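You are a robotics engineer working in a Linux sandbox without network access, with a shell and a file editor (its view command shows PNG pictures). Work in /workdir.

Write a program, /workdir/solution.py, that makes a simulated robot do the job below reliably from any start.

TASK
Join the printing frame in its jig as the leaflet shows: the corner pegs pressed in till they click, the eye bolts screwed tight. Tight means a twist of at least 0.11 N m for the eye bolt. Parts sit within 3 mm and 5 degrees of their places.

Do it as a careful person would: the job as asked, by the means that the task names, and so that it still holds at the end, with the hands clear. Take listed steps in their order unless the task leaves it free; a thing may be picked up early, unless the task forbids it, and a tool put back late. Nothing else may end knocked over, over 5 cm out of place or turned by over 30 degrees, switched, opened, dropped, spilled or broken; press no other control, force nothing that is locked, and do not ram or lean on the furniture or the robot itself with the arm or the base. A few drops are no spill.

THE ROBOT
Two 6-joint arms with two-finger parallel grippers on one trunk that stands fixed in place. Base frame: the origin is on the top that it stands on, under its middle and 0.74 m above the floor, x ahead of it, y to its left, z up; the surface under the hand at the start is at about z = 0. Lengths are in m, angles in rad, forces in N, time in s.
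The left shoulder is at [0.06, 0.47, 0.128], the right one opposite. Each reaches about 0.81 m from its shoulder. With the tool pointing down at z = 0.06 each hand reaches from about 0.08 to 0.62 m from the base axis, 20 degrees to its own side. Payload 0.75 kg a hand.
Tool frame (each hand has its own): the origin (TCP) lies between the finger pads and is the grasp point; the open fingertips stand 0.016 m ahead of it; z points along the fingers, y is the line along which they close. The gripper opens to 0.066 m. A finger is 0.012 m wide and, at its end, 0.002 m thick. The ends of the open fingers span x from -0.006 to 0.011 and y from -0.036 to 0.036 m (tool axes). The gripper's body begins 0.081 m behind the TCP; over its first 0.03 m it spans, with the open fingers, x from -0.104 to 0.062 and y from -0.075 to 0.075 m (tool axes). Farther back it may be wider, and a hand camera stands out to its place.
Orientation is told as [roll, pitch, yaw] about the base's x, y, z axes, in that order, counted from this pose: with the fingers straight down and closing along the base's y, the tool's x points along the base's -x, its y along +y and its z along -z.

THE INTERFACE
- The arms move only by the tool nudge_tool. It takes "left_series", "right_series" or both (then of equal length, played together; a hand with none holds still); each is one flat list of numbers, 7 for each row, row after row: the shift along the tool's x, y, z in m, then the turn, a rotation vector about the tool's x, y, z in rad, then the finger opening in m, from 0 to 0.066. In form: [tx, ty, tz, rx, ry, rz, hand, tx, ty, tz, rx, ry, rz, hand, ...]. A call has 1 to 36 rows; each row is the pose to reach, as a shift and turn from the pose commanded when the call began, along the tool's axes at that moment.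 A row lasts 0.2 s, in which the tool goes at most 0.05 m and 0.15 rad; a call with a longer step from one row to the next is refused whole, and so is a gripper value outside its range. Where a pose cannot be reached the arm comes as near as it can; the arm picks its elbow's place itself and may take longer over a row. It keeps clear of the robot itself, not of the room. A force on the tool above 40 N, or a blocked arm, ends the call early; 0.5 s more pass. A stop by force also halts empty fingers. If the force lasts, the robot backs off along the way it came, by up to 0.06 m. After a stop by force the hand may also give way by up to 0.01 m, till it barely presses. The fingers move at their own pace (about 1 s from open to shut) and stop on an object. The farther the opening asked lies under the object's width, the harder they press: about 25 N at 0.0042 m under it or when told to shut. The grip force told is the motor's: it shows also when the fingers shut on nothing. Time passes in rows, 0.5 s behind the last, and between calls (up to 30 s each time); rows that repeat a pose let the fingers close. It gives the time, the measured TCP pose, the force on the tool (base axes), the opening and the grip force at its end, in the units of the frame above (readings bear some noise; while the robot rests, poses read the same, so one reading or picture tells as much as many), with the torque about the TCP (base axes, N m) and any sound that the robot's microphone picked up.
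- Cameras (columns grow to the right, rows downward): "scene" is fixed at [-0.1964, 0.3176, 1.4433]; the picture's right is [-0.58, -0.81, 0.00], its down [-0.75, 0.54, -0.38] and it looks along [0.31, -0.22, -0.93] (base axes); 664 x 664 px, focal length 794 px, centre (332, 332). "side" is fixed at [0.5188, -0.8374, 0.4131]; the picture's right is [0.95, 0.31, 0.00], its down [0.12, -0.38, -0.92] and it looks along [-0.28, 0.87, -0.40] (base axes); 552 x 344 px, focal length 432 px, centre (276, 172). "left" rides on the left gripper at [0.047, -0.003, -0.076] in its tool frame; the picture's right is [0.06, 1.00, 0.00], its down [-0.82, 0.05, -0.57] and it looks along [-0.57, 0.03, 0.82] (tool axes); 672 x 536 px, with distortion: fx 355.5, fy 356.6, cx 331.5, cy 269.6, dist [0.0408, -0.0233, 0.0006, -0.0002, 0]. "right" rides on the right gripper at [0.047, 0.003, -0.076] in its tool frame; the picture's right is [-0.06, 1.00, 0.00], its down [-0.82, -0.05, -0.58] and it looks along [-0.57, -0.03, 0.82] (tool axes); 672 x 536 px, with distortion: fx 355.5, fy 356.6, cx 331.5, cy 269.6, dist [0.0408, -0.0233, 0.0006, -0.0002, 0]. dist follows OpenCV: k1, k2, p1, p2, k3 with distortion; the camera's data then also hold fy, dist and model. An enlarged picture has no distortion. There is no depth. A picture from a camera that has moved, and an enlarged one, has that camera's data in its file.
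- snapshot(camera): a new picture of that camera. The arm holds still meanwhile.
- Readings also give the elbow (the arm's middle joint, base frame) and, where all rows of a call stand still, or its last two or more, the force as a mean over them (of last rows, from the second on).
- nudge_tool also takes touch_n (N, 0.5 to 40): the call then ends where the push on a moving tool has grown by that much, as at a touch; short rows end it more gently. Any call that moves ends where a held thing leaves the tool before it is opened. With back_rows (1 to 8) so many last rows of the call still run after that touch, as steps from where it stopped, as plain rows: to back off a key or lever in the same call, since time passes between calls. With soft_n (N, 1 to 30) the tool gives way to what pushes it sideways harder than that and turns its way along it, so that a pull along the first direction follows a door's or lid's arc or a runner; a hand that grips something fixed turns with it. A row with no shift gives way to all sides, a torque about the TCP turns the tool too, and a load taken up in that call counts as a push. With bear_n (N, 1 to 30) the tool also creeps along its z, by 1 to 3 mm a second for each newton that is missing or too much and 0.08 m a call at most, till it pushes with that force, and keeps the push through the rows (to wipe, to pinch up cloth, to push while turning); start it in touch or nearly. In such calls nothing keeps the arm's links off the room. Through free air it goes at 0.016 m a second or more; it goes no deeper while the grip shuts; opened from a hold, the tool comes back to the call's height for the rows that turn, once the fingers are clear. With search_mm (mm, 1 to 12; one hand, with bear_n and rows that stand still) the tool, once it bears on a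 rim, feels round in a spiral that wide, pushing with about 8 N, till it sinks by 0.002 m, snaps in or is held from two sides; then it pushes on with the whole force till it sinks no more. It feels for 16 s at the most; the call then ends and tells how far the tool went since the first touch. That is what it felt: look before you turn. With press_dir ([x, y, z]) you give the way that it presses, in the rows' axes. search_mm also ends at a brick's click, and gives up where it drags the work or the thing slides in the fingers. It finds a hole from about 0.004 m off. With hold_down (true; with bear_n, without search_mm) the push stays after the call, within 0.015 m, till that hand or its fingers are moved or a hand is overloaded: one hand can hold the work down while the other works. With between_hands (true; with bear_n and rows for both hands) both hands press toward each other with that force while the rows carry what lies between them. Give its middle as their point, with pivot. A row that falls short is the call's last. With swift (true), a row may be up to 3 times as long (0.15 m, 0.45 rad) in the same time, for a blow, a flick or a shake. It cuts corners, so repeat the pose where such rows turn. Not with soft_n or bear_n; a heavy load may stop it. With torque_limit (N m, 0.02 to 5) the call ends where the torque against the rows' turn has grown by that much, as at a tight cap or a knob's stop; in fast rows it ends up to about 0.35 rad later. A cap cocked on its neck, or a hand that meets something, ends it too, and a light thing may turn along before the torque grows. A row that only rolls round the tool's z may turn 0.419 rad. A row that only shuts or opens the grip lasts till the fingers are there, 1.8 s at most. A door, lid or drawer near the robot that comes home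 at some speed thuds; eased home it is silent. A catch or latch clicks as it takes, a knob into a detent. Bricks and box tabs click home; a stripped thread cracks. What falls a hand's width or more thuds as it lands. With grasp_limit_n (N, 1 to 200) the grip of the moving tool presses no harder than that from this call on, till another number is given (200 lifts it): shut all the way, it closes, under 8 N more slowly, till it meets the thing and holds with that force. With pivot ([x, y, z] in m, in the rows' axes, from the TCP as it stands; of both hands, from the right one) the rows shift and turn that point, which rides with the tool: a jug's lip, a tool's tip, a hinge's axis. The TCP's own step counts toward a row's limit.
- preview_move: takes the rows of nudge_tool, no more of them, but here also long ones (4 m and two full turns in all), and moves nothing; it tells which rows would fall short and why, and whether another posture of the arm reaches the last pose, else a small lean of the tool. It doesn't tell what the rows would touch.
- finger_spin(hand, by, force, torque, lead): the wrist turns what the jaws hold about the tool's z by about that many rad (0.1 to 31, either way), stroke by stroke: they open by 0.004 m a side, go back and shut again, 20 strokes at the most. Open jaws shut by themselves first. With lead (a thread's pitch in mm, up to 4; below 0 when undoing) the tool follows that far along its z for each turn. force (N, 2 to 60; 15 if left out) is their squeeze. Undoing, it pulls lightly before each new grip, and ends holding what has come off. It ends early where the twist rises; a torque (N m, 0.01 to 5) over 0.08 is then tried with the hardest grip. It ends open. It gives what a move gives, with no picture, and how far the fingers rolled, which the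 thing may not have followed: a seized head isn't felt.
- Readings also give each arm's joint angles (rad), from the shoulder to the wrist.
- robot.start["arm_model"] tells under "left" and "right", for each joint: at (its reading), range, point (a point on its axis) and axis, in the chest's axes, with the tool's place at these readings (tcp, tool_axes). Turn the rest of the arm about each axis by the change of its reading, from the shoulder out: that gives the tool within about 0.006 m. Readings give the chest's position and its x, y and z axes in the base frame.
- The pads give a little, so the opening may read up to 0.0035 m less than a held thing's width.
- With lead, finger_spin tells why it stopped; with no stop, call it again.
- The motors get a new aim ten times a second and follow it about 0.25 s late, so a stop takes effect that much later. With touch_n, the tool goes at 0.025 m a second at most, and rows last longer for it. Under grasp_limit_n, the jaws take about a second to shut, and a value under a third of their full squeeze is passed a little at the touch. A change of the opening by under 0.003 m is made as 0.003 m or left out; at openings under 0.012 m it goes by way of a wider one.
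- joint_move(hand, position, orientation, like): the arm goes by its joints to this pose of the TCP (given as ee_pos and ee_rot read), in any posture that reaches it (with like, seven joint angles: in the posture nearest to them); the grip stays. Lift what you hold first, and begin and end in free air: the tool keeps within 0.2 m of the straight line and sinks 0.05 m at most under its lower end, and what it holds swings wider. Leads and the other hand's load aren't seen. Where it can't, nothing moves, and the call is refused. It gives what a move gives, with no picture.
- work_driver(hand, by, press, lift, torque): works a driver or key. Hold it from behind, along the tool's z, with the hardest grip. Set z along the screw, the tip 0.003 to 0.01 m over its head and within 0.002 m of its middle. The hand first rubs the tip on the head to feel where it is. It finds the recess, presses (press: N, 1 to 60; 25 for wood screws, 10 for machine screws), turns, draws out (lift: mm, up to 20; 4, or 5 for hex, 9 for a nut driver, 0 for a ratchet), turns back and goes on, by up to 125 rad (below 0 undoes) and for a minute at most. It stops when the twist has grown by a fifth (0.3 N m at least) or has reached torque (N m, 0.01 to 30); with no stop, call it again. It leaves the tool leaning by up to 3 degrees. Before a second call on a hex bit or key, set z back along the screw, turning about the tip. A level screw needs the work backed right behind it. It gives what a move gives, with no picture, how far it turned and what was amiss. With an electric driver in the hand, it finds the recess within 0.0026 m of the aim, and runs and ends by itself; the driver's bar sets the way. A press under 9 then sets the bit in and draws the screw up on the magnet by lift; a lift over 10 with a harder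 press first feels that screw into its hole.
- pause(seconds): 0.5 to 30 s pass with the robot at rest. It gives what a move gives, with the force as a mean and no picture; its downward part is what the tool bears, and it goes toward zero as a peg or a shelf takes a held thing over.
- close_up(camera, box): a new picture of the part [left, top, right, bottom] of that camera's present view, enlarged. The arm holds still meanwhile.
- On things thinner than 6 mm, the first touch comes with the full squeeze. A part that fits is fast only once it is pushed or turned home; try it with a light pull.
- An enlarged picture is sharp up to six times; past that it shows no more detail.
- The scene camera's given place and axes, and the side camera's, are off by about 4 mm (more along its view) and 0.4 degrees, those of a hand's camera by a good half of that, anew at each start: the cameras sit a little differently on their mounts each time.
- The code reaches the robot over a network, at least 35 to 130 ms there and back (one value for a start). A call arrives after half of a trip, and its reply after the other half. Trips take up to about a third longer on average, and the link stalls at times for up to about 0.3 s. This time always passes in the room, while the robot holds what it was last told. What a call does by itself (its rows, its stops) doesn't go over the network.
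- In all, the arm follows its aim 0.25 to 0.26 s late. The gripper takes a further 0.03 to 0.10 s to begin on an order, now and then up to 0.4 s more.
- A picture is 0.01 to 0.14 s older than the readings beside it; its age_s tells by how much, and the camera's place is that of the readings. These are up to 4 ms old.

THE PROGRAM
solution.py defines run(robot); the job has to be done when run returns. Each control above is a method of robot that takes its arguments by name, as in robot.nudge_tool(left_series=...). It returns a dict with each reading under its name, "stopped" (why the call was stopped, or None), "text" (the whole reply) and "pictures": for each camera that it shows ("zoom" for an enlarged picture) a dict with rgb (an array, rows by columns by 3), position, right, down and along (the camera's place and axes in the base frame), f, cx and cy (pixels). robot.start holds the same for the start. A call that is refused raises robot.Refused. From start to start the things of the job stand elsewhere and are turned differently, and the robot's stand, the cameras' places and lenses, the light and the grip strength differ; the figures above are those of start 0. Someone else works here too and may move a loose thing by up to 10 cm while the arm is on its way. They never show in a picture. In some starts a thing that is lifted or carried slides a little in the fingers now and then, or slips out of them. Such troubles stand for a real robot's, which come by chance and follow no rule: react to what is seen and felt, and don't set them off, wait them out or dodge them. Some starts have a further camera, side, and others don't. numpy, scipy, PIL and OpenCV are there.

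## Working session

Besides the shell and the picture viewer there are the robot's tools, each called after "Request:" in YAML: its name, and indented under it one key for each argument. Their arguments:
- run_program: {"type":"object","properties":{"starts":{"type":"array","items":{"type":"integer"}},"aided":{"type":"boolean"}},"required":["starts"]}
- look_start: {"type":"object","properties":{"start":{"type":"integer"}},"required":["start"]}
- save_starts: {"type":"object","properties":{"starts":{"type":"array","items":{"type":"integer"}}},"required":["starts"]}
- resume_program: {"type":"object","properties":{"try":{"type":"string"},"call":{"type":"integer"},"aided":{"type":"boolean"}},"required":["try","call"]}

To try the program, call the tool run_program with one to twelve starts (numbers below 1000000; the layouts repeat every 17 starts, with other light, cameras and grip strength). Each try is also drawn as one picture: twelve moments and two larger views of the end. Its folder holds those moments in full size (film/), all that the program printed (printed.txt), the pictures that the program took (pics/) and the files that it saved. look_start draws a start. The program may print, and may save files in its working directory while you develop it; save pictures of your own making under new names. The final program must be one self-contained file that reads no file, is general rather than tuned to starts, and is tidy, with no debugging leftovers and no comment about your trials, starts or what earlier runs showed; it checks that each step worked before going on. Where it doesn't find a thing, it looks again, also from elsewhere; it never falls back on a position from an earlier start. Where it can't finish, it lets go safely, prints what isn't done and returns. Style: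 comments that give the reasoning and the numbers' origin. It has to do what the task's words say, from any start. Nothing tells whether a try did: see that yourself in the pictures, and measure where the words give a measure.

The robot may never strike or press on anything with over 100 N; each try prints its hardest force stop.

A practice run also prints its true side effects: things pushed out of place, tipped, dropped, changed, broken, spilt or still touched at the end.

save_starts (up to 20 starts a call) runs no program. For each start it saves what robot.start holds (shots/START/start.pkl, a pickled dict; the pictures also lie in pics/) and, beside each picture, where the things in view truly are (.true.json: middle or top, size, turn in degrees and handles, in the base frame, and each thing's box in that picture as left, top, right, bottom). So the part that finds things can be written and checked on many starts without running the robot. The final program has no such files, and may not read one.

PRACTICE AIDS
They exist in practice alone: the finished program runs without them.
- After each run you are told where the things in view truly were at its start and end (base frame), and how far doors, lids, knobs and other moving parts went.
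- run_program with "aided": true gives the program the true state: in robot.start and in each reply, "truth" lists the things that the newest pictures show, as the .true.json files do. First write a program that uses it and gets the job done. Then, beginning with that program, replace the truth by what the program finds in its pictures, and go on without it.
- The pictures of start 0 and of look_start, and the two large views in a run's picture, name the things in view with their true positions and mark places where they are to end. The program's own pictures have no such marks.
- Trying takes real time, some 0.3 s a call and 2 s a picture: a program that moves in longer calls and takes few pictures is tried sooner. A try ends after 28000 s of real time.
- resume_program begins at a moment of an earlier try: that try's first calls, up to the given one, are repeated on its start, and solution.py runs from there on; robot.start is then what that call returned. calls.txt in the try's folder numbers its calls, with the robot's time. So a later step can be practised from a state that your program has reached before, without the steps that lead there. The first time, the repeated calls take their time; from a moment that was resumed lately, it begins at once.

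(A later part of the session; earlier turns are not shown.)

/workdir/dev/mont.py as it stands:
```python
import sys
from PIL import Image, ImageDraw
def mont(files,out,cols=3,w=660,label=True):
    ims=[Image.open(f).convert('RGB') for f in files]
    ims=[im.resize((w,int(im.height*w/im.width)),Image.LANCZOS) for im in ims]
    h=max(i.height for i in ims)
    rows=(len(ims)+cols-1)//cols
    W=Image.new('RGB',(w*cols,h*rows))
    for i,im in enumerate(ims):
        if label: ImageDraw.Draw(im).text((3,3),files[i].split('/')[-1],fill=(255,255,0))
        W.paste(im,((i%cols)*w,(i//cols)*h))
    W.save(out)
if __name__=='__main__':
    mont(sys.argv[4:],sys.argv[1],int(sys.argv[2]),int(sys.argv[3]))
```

```bash
cd /workdir/runs/019_start7; grep -v ' step ' log.txt | cut -c1-170 | head -120
```

```text
    #21 travel left [240.5 158.7 100. ] tilt 0.00
    innov left [ -8.9   4.2   0.5 -35.3 -15.7 -41.3]
    #24 travel left [127.  177.7 100. ] tilt 0.50
    innov left [-1.3 -1.7  2.5 -6.7  2.3 -2.3]
    #27 travel left [203.8  43.7 100. ] tilt 0.30
    innov left [-0.3  1.  -0.3  7.1  3.1 -0.9]
    #32 travel right [ 237.3 -156.6  100. ] tilt 0.00
    innov right [-8.   6.1  1.2 -2.  12.5 -7.1]
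    #35 travel right [ 124.  -176.8  100. ] tilt 0.50
    innov right [-0.3  1.9  0.6 -4.8  0.5 -2.8]
    #38 travel right [199.4 -42.1 100. ] tilt 0.30
    innov right [-0.   0.2 -0.  -3.8 -0.4  0.3]
 #41 TAKE bolt [403.8  36.1  20. ] cpu 12
    #43 travel left [406.4  27.   61.3] tilt 0.30
    innov left [-0.1 -1.4  1.5 -2.5 -2.3  0.2]
  examine bolt [  0.1   0.3  -1.  -45.2  20.3 -10.8] merit 1.29 1.00 v 1
    lower left -0.1
    #57 grip 0.0 -> 28.2 29.4 moved [-0.4  0.6 -0.6  0.6  1.3  2.7]
    innov left [ 0.1 -0.1  0.4 -0.1 -1.9  0.9]
  in hand [-1.5 -0.2  1.4 -3.1 18.8 -2.4] merit 0.85 0.95 v 2
 took left 0.028 tilts 0.34 0.30 to [418.1 224.3  11. ]
 #60 LAY_DOWN
    #60 travel left [409.8 193.6  48.3] tilt 0.30
    innov left [-1.1 -0.3  0.8  1.4 -5.6  1.6]
  in hand [-1.5  0.5  0.4  0.3 31.9 11.2] merit 0.71 0.96 v 3
 #63 SEAT
    lower left 1.0
 #73 LET_GO
    #74 grip 38.0 -> 38.2 0.1 moved [-0.9  0.7 -1.9  5.3  5.7  0. ]
    innov left [-0.3  0.4 -0.3 -0.1 -2.8  2.6]
  examine bolt [  0.7   2.   -0.2 -69.6  18.2   7.6] merit 1.02 1.00 v 4
 #78 LAY_BAR
 #78 TAKE dark bar [221.5 296.   12. ] cpu 16
    #78 travel left [221.5 296.   54. ] tilt 0.25
    innov left [-0.3  0.3 -0.7 -0.8  2.  -1.3]
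  examine dark bar [-0.1  0.2 -0.   0.   0.   2.6] merit 1.56 0.57 v 5
    lower left -0.4
    #94 grip 0.0 -> 29.3 28.4 moved [ 0.3 -0.3  0.3  0.  -0.   0. ]
    innov left [ 0.5  0.4 -0.4 -1.1 -0.4 -1.4]
  in hand [-0.   0.  -0.3  1.7  1.   1.1] merit 1.54 0.60 v 6
 took left 0.03 tilts 0.25 0.25 to [404.5   5.2  12. ]
    #97 travel left [404.5   5.2  66. ] tilt 0.25
    innov left [-0.5 -0.1  0.4  2.   0.   0.1]
  in hand [ 0.3 -0.   1.5 -0.6  0.5  0.5] merit 1.54 0.60 v 7
 #100 SEAT
    lower left 0.3
 #112 LET_GO
    #113 grip 40.0 -> 40.4 0.0 moved [ 2.2  0.8 -0.5  0.2 -3.1 -2.3]
    innov left [-0.  -0.3 -0.6 -0.6 -0.   0.9]
  examine dark bar [-0.5  1.  -0.   0.   0.   0.2] merit 1.50 0.51 v 8
 #117 LAY_BAR
 #117 TAKE pale bar [219.7 208.2  12. ] cpu 19
    #117 travel left [219.7 208.2  54. ] tilt 0.00
    innov left [ 1.3  0.1  0.1 -0.9  0.7 -3.3]
  examine pale bar [-0.7  0.4 -0.  -0.  -0.   3.1] merit 1.64 0.61 v 9
    lower left -0.2
    #130 grip 0.0 -> 29.3 29.5 moved [-0.5  1.   0.3  5.2  1.4 -1.1]
    innov left [-0.2  0.1 -0.2 -1.9 -2.4  0.6]
  in hand [-0.5 -0.   0.5 -0.6 -4.1  3.5] merit 1.57 0.51 v 10
 took left 0.03 tilts 0.00 0.00 to [253.9   6.1  12. ]
    #133 travel left [253.9   6.1  66. ] tilt 0.00
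    innov left [-0.4  0.   0.2  0.8 -0.1  0.9]
  in hand [-0.7 -0.   0.3 -0.9  0.2  0.3] merit 1.54 0.51 v 11
 #136 SEAT
    lower left -0.2
 #151 LET_GO
    #152 grip 40.0 -> 40.1 0.0 moved [ 0.   0.2 -1.1 -1.9 -0.3 -7. ]
    innov left [ 0.2  0.  -0.1  0.2 -0.5  1.2]
  examine pale bar [ 0.4  0.8 -0.   0.  -0.   1.1] merit 1.65 0.55 v 12
 #156 LAY_BAR
 #156 TAKE short bar [ 127.7 -138.8   12. ] cpu 22
    #158 travel right [ 127.7 -138.8   54. ] tilt 0.00
    innov right [ 0.5 -0.1  1.   4.4 -2.4 -0.7]
  examine short bar [ 0.5  0.1 -0.  -0.  -0.   0.6] merit 1.60 0.71 v 13
    lower left 0.4
    #170 grip 0.0 -> 29.0 29.1 moved [ 0.1  0.5  0.3  2.  -0.3  0. ]
    innov right [-0.  -0.2 -0.8 -1.9  0.7  0. ]
  in hand [-2.6 -0.  -0.2 -1.1 -2.5 -0.7] merit 1.67 0.60 v 14
 took right 0.03 tilts 0.00 0.00 to [110.  -45.8   0. ]
 #173 LAY_DOWN
    #173 travel right [110.  -45.8  54. ] tilt 0.00
    innov right [-0.4  0.5  0.  -0.5  0.1 -0.8]
  in hand [-0.4  0.   0.1  0.8  0.6  0.3] merit 1.67 0.60 v 15
 #176 SEAT
    lower left 0.5
 #184 LET_GO
    #185 grip 40.0 -> 40.1 0.1 moved [ 0.1 -0.2 -0.3 -0.7 -2.1  2. ]
    innov right [ 0.1  0.3 -0.2  0.2 -0.2  0.1]
  examine short bar [ 2.1  0.7 -0.  -0.   0.   2.1] merit 1.63 0.71 v 16
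 #189 TAKE short bar [112.1 -45.1  12. ] cpu 25
    #191 travel left [112.1 -45.1  54. ] tilt 0.00
    innov left [ 0.7 -0.5  0.   2.7 -0.1  0.7]
  examine short bar [-0.2 -0.  -0.  -0.   0.  -0.8] merit 1.65 0.72 v 17
    lower left -0.3
    #204 grip 0.0 -> 29.0 29.5 moved [-0.3 -0.5  0.1  1.4  1.5  0. ]
    innov left [ 0.2 -0.3 -0.   1.3  1.3  0.9]
  in hand [-0.8  0.   0.5  0.1 -4.4 -2.5] merit 1.67 0.61 v 18
 took left 0.03 tilts 0.00 0.00 to [329.8 111.   12. ]
    #207 travel left [329.8 111.   66. ] tilt 0.00
    innov left [-0.6 -0.4  0.5  0.5  1.6  1.2]
  in hand [-0.8 -0.   0.5 -1.1  0.3 -1.6] merit 1.67 0.63 v 19
 #210 SEAT
    lower left 0.2
 #219 LET_GO
    #220 grip 40.0 -> 40.1 0.0 moved [-1.   0.4 -1.6 -1.   2.   0. ]
    innov left [ 0.8  0.   0.3 -0.5  0.8  0.6]
  examine short bar [-0.8  0.1 -0.  -0.  -0.   1.4] merit 1.65 0.47 v 20
 #224 LAY_BAR
 #224 TAKE short bar [ 224.3 -247.9   12. ] cpu 28
    #226 travel right [ 224.3 -247.9   54. ] tilt 0.00
    innov right [ 0.4 -0.1  0.  -1.9 -0.9  0.4]
  examine short bar [ 0.3  0.6 -0.   0.  -0.  -0.2] merit 1.26 0.71 v 21
    lower left -0.3
    #240 grip 0.0 -> 29.0 29.0 moved [-0.1  0.9  0.7 -3.  -5.8 -0.1]
    innov right [-0.1  0.1 -0.4 -1.1  0.  -0.2]
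  in hand [-2.  -0.1  0.2 -3.1 -2.5 -2. ] merit 1.64 0.61 v 22
 took right 0.03 tilts 0.00 0.00 to [328.6 -99.6  12. ]
    #243 travel right [328.6 -99.6  66. ] tilt 0.00
    innov right [-0.3 -0.2  0.2  0.2  1.2 -0.4]
  in hand [ -1.2  -0.2   2.6  -6.1 -22.4  22. ] merit 0.52 0.61 v 23
```

View /workdir/runs/019_start7/film.png

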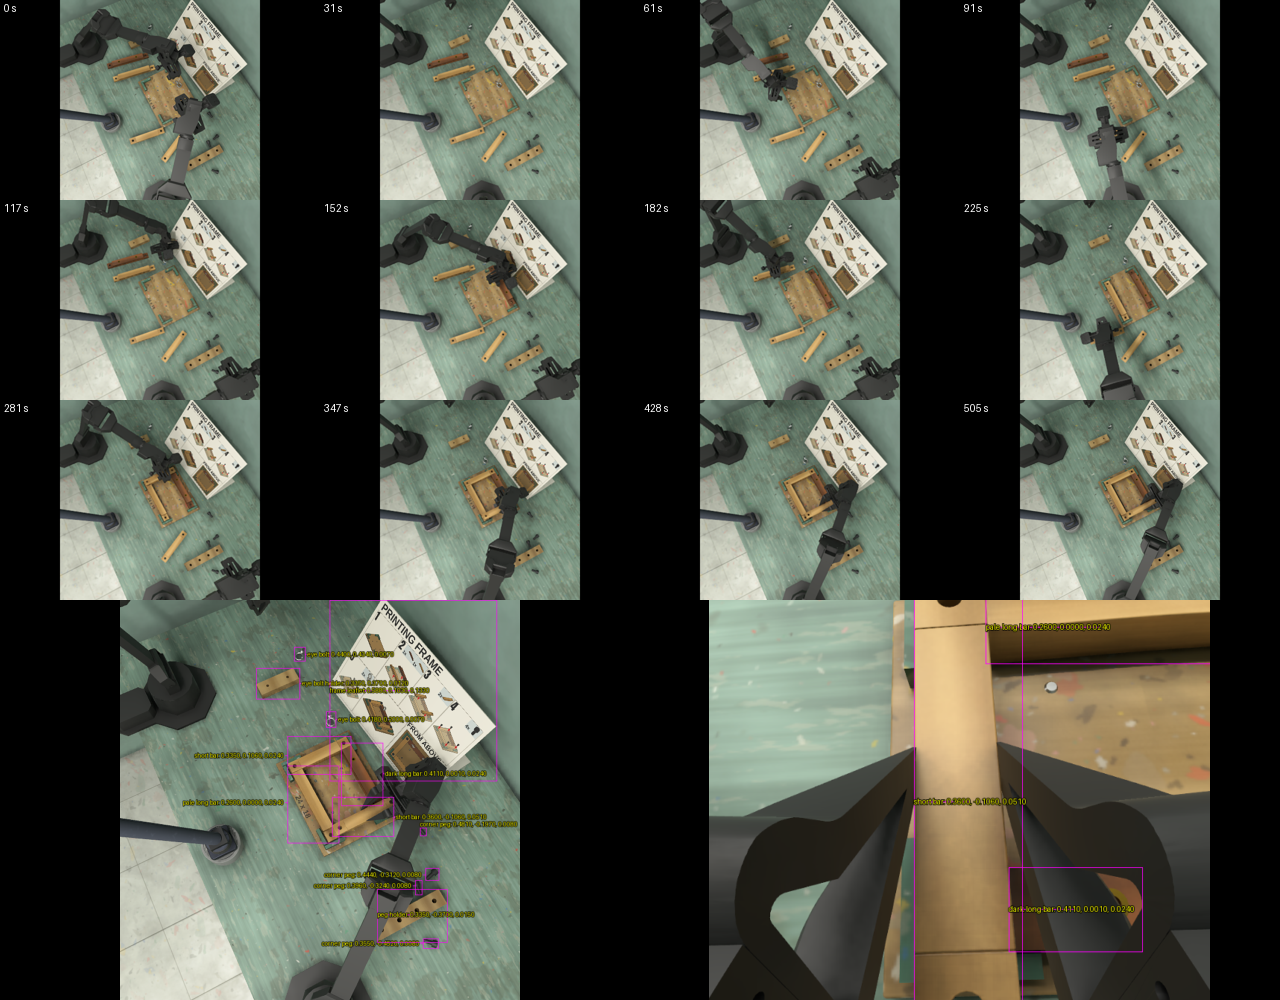

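```bash
cd /workdir/runs/019_start7; grep -v ' step ' log.txt | grep -v innov | cut -c1-170 | sed -n '92,112p'; cd ../019_start9;  grep -v ' step ' log.txt | grep -v innov | cut -c1-170 | tail -62 | head -24; cd /workdir/dev; ./py mont.py /tmp/a.png 4 360 ../runs/019_start7/v/0{02,03,07,21,22,23,24,30}.jpg
```

```text
 #246 SEAT
    lower left 20.7
  in hand [  -2.1    0.     4.6    0.1 -128.   -18.4] merit 1.48 0.63 v 24
    lower left 8.3
  in hand [ -2.1   0.2   1.6   1.8 -83.4  -0.5] merit 1.65 0.63 v 25
    lower left 5.1
  in hand [  0.5  -0.    0.4   0.3 -85.5  -0.5] merit 1.28 0.63 v 26
    lower left 8.2
  in hand [  0.6  -0.    0.1  -0.  -30.4   0.2] merit 1.28 0.63 v 27
    lower left 7.3
  in hand [  0.3   0.    0.2  -0.1 -44.9   0.6] merit 1.28 0.63 v 28
    lower left 5.2
  in hand [  2.6  -0.    1.6   0.6 -73.5  -0.8] merit 1.24 0.61 v 29
    lower left 7.5
  in hand [ -0.2  -0.    0.1   0.8 -49.6  -1.4] merit 1.20 0.61 v 30
    lower left 8.9
  in hand [ -0.3  -0.    0.   -0.2 -16.    0.2] merit 1.19 0.61 v 31
    lower left 18.1
  in hand [ -0.7  -0.    0.2   0.9 -60.8  -1.4] merit 1.20 0.60 v 32
    lower left 8.6
  in hand [ -0.4  -0.   -0.1   1.2 -17.9  -1.4] merit 1.21 0.60 v 33
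    #181 grip 0.0 -> 29.0 33.0 moved [-0.2 -0.1  0.2  0.6  0.5  7. ]
  in hand [-1.4 -0.1  0.7 -3.7 -0.8 -8.6] merit 1.67 0.60 v 15
 took right 0.03 tilts 0.00 0.00 to [ 278.6 -149.6   12. ]
    #184 travel right [ 278.6 -149.6   66. ] tilt 0.00
  in hand [-0.  -0.1  0.5 -2.4 -7.6 -1.7] merit 1.64 0.60 v 16
 #187 SEAT
    lower left 6.8
  in hand [  1.   -0.   -0.4  -0.3 -74.   -2.5] merit 1.25 0.59 v 17
    lower left 13.8
  in hand [   0.1    0.1    1.5    6.3 -101.   -12.7] merit 0.91 0.59 v 18
    lower left 5.7
  in hand [  1.4  -0.1  -0.7  -6.  -87.8   8.6] merit 1.21 0.57 v 19
    lower left 11.6
  in hand [  0.5  -0.    0.1  -0.9 -13.2   0.9] merit 1.32 0.56 v 20
    lower left 12.4
  in hand [ 0.3 -0.   0.1 -0.  -3.   0. ] merit 1.26 0.56 v 21
    lower left 12.6
  in hand [-0.3 -0.  -0.1  0.  -4.3 -0.3] merit 1.30 0.57 v 22
    lower left 11.9
  in hand [  0.7   0.    0.4  -0.2 -12.5   0.8] merit 1.26 0.56 v 23
    lower left 6.9
  in hand [   0.7   -0.1    0.9    0.3 -100.6   -3.7] merit 1.27 0.56 v 24
    lower left 14.8
  in hand [ -0.9  -0.    1.7   6.5 -93.2  -7.5] merit 0.99 0.56 v 25
```

View /tmp/a.png

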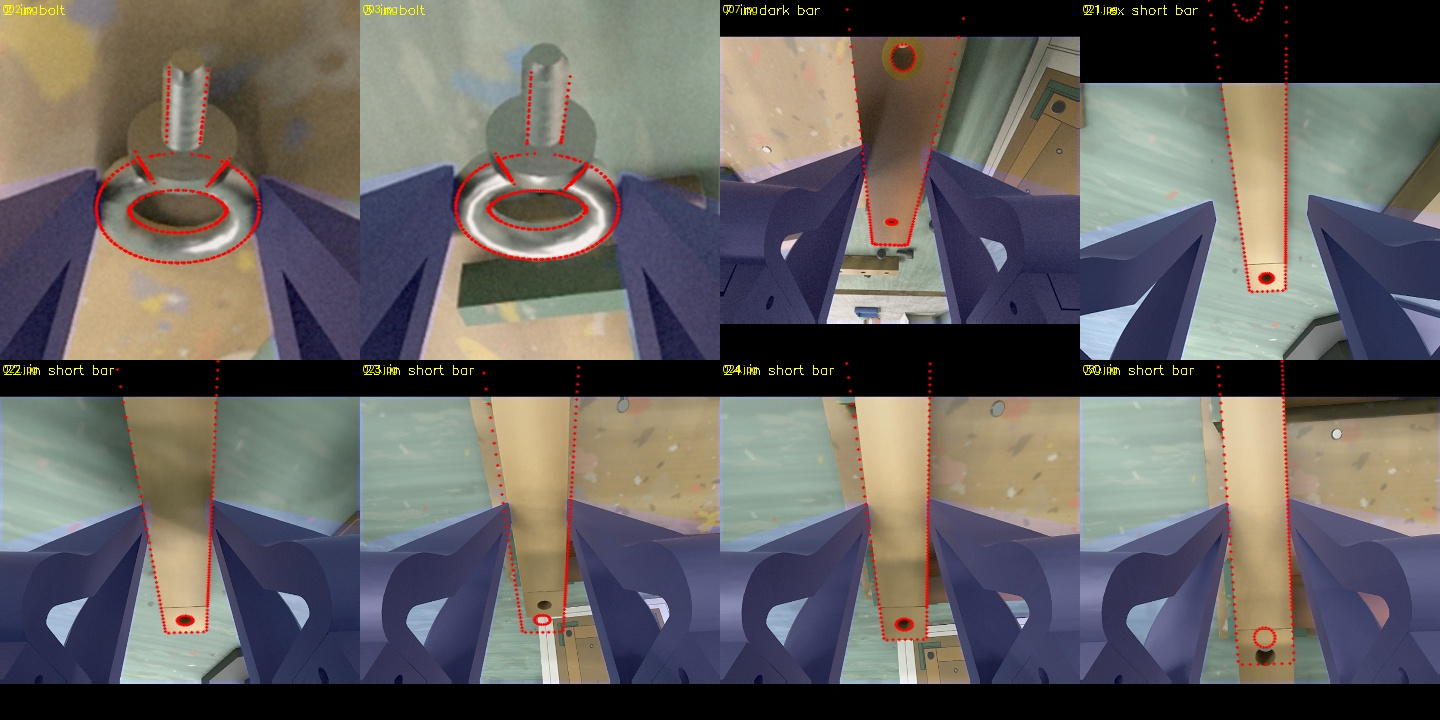

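```bash
cd /workdir/runs/019_start7; awk '/#156 LAY_BAR/,/#224 LAY_BAR/' log.txt | cut -c1-130; cd ../019_start9; awk '/#187 SEAT/,/v 18/' log.txt | cut -c1-130
```

```text
 #156 LAY_BAR
 #156 TAKE short bar [ 127.7 -138.8   12. ] cpu 22
    #158 travel right [ 127.7 -138.8   54. ] tilt 0.00
      #160 step r z54.0 [-0.1 -0.6 -0.2 -0.1 -5.6  5. ] F [0.2 0.6 0.3] w44.1 
    innov right [ 0.5 -0.1  1.   4.4 -2.4 -0.7]
  examine short bar [ 0.5  0.1 -0.  -0.  -0.   0.6] merit 1.60 0.71 v 13
      #162 step r z34.0 [-0.9  0.3  0.5 -3.3 -1.   1. ] F [-0.7  0.3  2. ] w44.1 
      #163 step r z28.0 [-0.1 -0.3 -0.1 -3.4 -1.1 -3.1] F [0.7 0.3 1.3] w44.1 
      #164 step r z22.6 [-0.3 -0.3  0.1  2.   1.  -1.3] F [-0.3 -0.1  1.3] w44.1 *
      #165 step r z17.3 [ 0.2 -0.2  0.   2.   0.9  0.6] F [-0.8  0.6  1.2] w44.1 *
      #166 step r z12.0 [ 0.1  0.   0.4  1.8 -0.2 -1.6] F [0.  0.7 1.6] w44.1 *
    lower left 0.4
      #167 step r z9.0 [ 0.1  0.5 -0.1  1.8 -0.3 -1.7] F [ 0.3 -1.   0.9] w44.1 
      #168 step r z9.0 [-0.2 -1.7 -0.2 -6.9  2.  -1.7] F [-0.5 -1.1 -0.5] w44.1 
      #169 step r z9.0 [-0.1  0.3  0.1  2.   0.7  0.3] F [-0.4 -1.7 -0.5] w44.1 
    #170 grip 0.0 -> 29.0 29.1 moved [ 0.1  0.5  0.3  2.  -0.3  0. ]
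    innov right [-0.  -0.2 -0.8 -1.9  0.7  0. ]
  in hand [-2.6 -0.  -0.2 -1.1 -2.5 -0.7] merit 1.67 0.60 v 14
      #172 step r z20.7 [-1.   0.6 -0.7  4.1 -0.8  2.6] F [ 0.4 -0.1 -2.4] w29.0 *
      #173 step r z54.0 [ 0.3  0.6 -0.8  5.8 -1.   1.7] F [ 0.5  0.6 -1.4] w29.0 
 took right 0.03 tilts 0.00 0.00 to [110.  -45.8   0. ]
 #173 LAY_DOWN
    #173 travel right [110.  -45.8  54. ] tilt 0.00
      #175 step r z54.0 [-1.   0.1  0.3  0.7 -2.2  1.1] F [-1.3 -1.8 -0.4] w29.0 
    innov right [-0.4  0.5  0.  -0.5  0.1 -0.8]
  in hand [-0.4  0.   0.1  0.8  0.6  0.3] merit 1.67 0.60 v 15
 #176 SEAT
      #177 step r z18.4 [-1.  -0.2  0.4  0.8  2.  -2.5] F [ 0.2 -0.1  0.6] w29.0 *
      #178 step r z14.4 [ 0.9 -0.5 -0.1  0.1  1.2 -3.6] F [-1.3  0.9  0.8] w29.0 
      #179 step r z14.4 [ 0.6 -0.  -0.8 -3.5 -2.3  1.3] F [-0.7 -2.1 -0.2] w29.0 
      #180 step r z14.4 [-0.5 -0.2 -1.3 -2.7  2.6  1.4] F [-0.1  3.3 -1.4] w29.0 
      #181 step r z14.4 [-0.1 -0.2 -1.1 -3.5  0.5 -3.6] F [ 0.   1.2 -2.2] w29.0 
      #182 step r z14.4 [-0.1  0.1 -0.3  1.5  2.7  4.4] F [ 0.2  2.9 -1.5] w29.0 
      #183 step r z11.8 [-0.  -0.8  0.2 -2.8  2.6 -3.7] F [-0.1 -0.6 -0.1] w29.0 *
      #184 step r z9.4 [ 0.4 -0.1  0.5 -2.1  1.9 -2.7] F [ 0.7 -1.2 -0.4] w29.0 *
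    lower left 0.5
 #184 LET_GO
    #185 grip 40.0 -> 40.1 0.1 moved [ 0.1 -0.2 -0.3 -0.7 -2.1  2. ]
      #186 step r z17.6 [-0.5  0.4  0.6 -2.8  3.   2.3] F [ 0.8  0.7 -1.3] w40.1 *
      #187 step r z29.6 [0.2 0.8 0.8 2.9 1.7 0.6] F [ 0.   0.7 -1. ] w40.1 *
      #188 step r z54.6 [0.3 0.2 0.7 3.  2.1 1.2] F [ 0.2 -0.2 -1.6] w40.1 *
    innov right [ 0.1  0.3 -0.2  0.2 -0.2  0.1]
  examine short bar [ 2.1  0.7 -0.  -0.   0.   2.1] merit 1.63 0.71 v 16
 #189 TAKE short bar [112.1 -45.1  12. ] cpu 25
    #191 travel left [112.1 -45.1  54. ] tilt 0.00
      #193 step l z54.0 [ 0.1  0.   0.3 -3.  -0.1 -4.9] F [-0.7  3.7  0.4] w44.1 
    innov left [ 0.7 -0.5  0.   2.7 -0.1  0.7]
  examine short bar [-0.2 -0.  -0.  -0.   0.  -0.8] merit 1.65 0.72 v 17
      #195 step l z34.0 [-0.6 -0.2 -0.1  3.2 -1.8  3.2] F [ 0.7 -1.2  1.1] w44.1 
      #196 step l z28.0 [-0.3  0.4 -0.4  2.5 -1.2  0.1] F [ 0.1 -0.3  0.7] w44.1 
      #197 step l z22.4 [ 0.2  0.1 -0.2  2.5 -1.3  0.1] F [ 0.2 -1.   1.4] w44.1 *
      #198 step l z17.2 [ 0.2  0.  -0.6  5.3 -1.2 -0.9] F [ 1.  -2.   1.2] w44.1 *
      #199 step l z12.0 [ 0.1 -0.3 -0.3  3.8  0.1 -0.9] F [ 0.2 -2.   1. ] w44.1 *
    lower left -0.3
      #200 step l z9.0 [-0.9  0.1 -0.3 -0.5  2.9  1. ] F [ 0.8 -5.1 -0.4] w44.1 
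      #201 step l z9.0 [-0.8 -0.2 -0.2 -1.1  0.9  3. ] F [ 1.   0.  -0.3] w44.1 
      #202 step l z9.0 [ 0.9  0.6 -0.1  0.3  0.7  1. ] F [ 0.4  1.5 -1.3] w44.1 
      #203 step l z9.0 [ 0.3  0.1  0.1 -1.1 -0.6  3. ] F [-0.2  2.4 -0.2] w44.1 
    #204 grip 0.0 -> 29.0 29.5 moved [-0.3 -0.5  0.1  1.4  1.5  0. ]
    innov left [ 0.2 -0.3 -0.   1.3  1.3  0.9]
  in hand [-0.8  0.   0.5  0.1 -4.4 -2.5] merit 1.67 0.61 v 18
      #206 step l z21.0 [-1.1 -0.6 -0.7  0.6  2.9  0.3] F [ 0.2 -0.6 -1.8] w29.0 *
      #207 step l z54.0 [-0.1 -0.3 -0.1 -2.4  0.7  1.4] F [-0.5 -0.9 -2.9] w29.0 
 took left 0.03 tilts 0.00 0.00 to [329.8 111.   12. ]
    #207 travel left [329.8 111.   66. ] tilt 0.00
      #209 step l z66.0 [-0.4 -0.5 -1.   2.7  0.5 -3.1] F [ 2.1 -2.1  0. ] w29.0 
    innov left [-0.6 -0.4  0.5  0.5  1.6  1.2]
  in hand [-0.8 -0.   0.5 -1.1  0.3 -1.6] merit 1.67 0.63 v 19
 #210 SEAT
      #211 step l z43.7 [ 0.1  0.8 -0.1 -1.2  1.2  2.1] F [ 0.  -1.7  0.4] w29.0 *
      #212 step l z39.7 [ 0.4  1.  -0.7 -0.2 -0.8  3.1] F [ 0.8 -0.2 -0.2] w29.0 
      #213 step l z39.7 [-0.2 -0.  -0.4  0.8  1.2 -2. ] F [-1.7  2.4 -0.8] w29.0 
      #214 step l z36.3 [-0.9 -0.3 -0.3 -1.2  1.1 -3.9] F [ 0.6 -0.6  0.9] w29.0 *
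      #215 step l z33.4 [-0.   0.4 -0.   0.8 -0.7  2. ] F [ 0.6 -0.5  0.6] w29.0 *
      #216 step l z30.5 [-0.2 -0.1  0.  -3.2 -0.9  1.1] F [-0.6 -0.5  0.2] w29.0 *
      #217 step l z27.6 [-0.9  0.2 -0.8  2.6  4.3 -0.1] F [-1.3  2.7 -0.7] w29.0 *
      #218 step l z24.6 [ 0.1 -0.   0.5  0.8  1.2 -2. ] F [-0.3  0.   1.1] w29.0 *
      #219 step l z21.7 [-0.1  0.1  0.2  1.7  2.2 -2. ] F [ 0.2 -0.6  1.5] w29.0 *
    lower left 0.2
 #219 LET_GO
    #220 grip 40.0 -> 40.1 0.0 moved [-1.   0.4 -1.6 -1.   2.   0. ]
      #221 step l z28.3 [ 0.9 -0.6  1.5 -1.9 -3.1 -1.9] F [-0.1 -0.2 -1.7] w40.1 *
      #222 step l z40.3 [ 0.4 -0.3  2.1  0.  -2.   0.1] F [ 0.2 -0.8 -1.4] w40.1 *
      #223 step l z65.3 [ 0.2 -1.1  1.6 -6.9 -2.2  0.3] F [-0.6 -1.3 -1.7] w40.1 *
    innov left [ 0.8  0.   0.3 -0.5  0.8  0.6]
  examine short bar [-0.8  0.1 -0.  -0.  -0.   1.4] merit 1.65 0.47 v 20
 #224 LAY_BAR
 #187 SEAT
      #188 step r z44.0 [-1.1 -0.2  0.7  1.   3.9 -3.3] F [ 0.2 -0.3  3.4] w29.0 *
      #189 step r z40.0 [-0.3  0.4  1.6  2.9  3.8  3.5] F [-0.5 -0.1  4.6] w29.2 
      #190 step r z40.0 [-0.1  0.7  0.7  3.1  1.9  1.4] F [0.4 0.3 4.3] w29.0 
      #191 step r z40.0 [ 0.   0.6  0.3  3.3 -0.  -0.6] F [1.1 2.  4.6] w29.0 
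      #192 step r z40.0 [-0.1  0.5  0.3  3.3 -0.  -1.6] F [-0.7  1.2 -1.3] w29.0 
      #193 step r z40.0 [ 1.  -0.9 -0.2 -4.  -5.8  1.4] F [-1.5 -1.7  1. ] w29.0 
      #194 step r z40.0 [ 0.9 -0.4 -0.  -0.5 -1.4 -3.6] F [ 1.3 -1.3  0.8] w29.0 
      #195 step r z40.0 [ 0.5 -0.1  0.3  1.4 -0.1 -6.6] F [1.  0.3 0.3] w29.0 
      #196 step r z37.7 [ 0.3 -0.7 -0.2 -0.8  0.5 -1.7] F [1.  0.  2.5] w29.2 *
      #197 step r z35.1 [ 0.2 -0.4  0.3 -0.8  0.4 -1.8] F [-0.7 -0.8  3. ] w29.0 *
      #198 step r z32.5 [ 0.3 -0.1  0.8 -0.9  0.5 -3.9] F [ 0.4 -0.1  3.7] w29.0 *
      #199 step r z29.9 [-0.2 -0.1  1.2  1.6 -4.2 -4.1] F [0.2 0.2 5.2] w29.0 *
      #200 step r z27.2 [ 0.1  0.5  1.6  1.4 -2.3 -6.2] F [-0.7 -1.2  5.1] w29.2 *
    lower left 6.8
      #201 step r z46.0 [-0.9  0.5 -0.8 -2.3  6.6 -3.1] F [ 0.   0.9 -1.8] w29.0 *
    innov right [ 0.2 -0.1  0.3  1.1 -0.1  0.6]
  in hand [  1.   -0.   -0.4  -0.3 -74.   -2.5] merit 1.25 0.59 v 17
      #203 step r z43.6 [-0.8  0.6  1.5  1.7 -2.2 -4.7] F [-2.9 -2.4  2.8] w29.0 *
      #204 step r z39.6 [-0.3  1.   1.1  1.1  1.4  3.2] F [-0.5 -0.5  4.4] w29.2 
      #205 step r z39.6 [-0.3  0.5 -0.1  1.2  0.3  5.1] F [1.1 3.3 2.5] w29.0 
      #206 step r z39.6 [ 0.2  0.3 -0.3 -0.3 -3.6 -4.8] F [ 0.6  0.5 -0.3] w29.0 
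      #207 step r z39.6 [ 0.3 -0.5  0.2  2.7  5.5 -2. ] F [-0.2 -0.5 -0.6] w29.0 
      #208 step r z39.6 [ 1.   0.3 -0.1  4.6 -3.2 -5.3] F [1.5 0.1 2.1] w29.0 
      #209 step r z39.6 [ 0.4  0.8 -0.5  0.9 -5.6  0.1] F [-0.4  0.1  0.1] w29.0 
      #210 step r z39.6 [ 0.2  0.2 -0.2 -2.3 -3.9  0.4] F [1.1 1.3 0.2] w29.0 
      #211 step r z36.4 [-0.3  0.3  0.9  6.2 -0.1 -2.5] F [1.2 0.4 4.7] w29.2 *
      #212 step r z33.4 [-0.4  0.1  1.9  4.   1.6 -2.4] F [-1.  -0.8  8.9] w29.0 *
    lower left 13.8
      #213 step r z45.6 [-1.6 -0.2 -0.3 -3.9  3.2 -2.1] F [ 0.4  1.2 -2.5] w29.0 *
    innov right [-0.2  0.1 -0.1  0.1 -0.2 -0. ]
  in hand [   0.1    0.1    1.5    6.3 -101.   -12.7] merit 0.91 0.59 v 18
```

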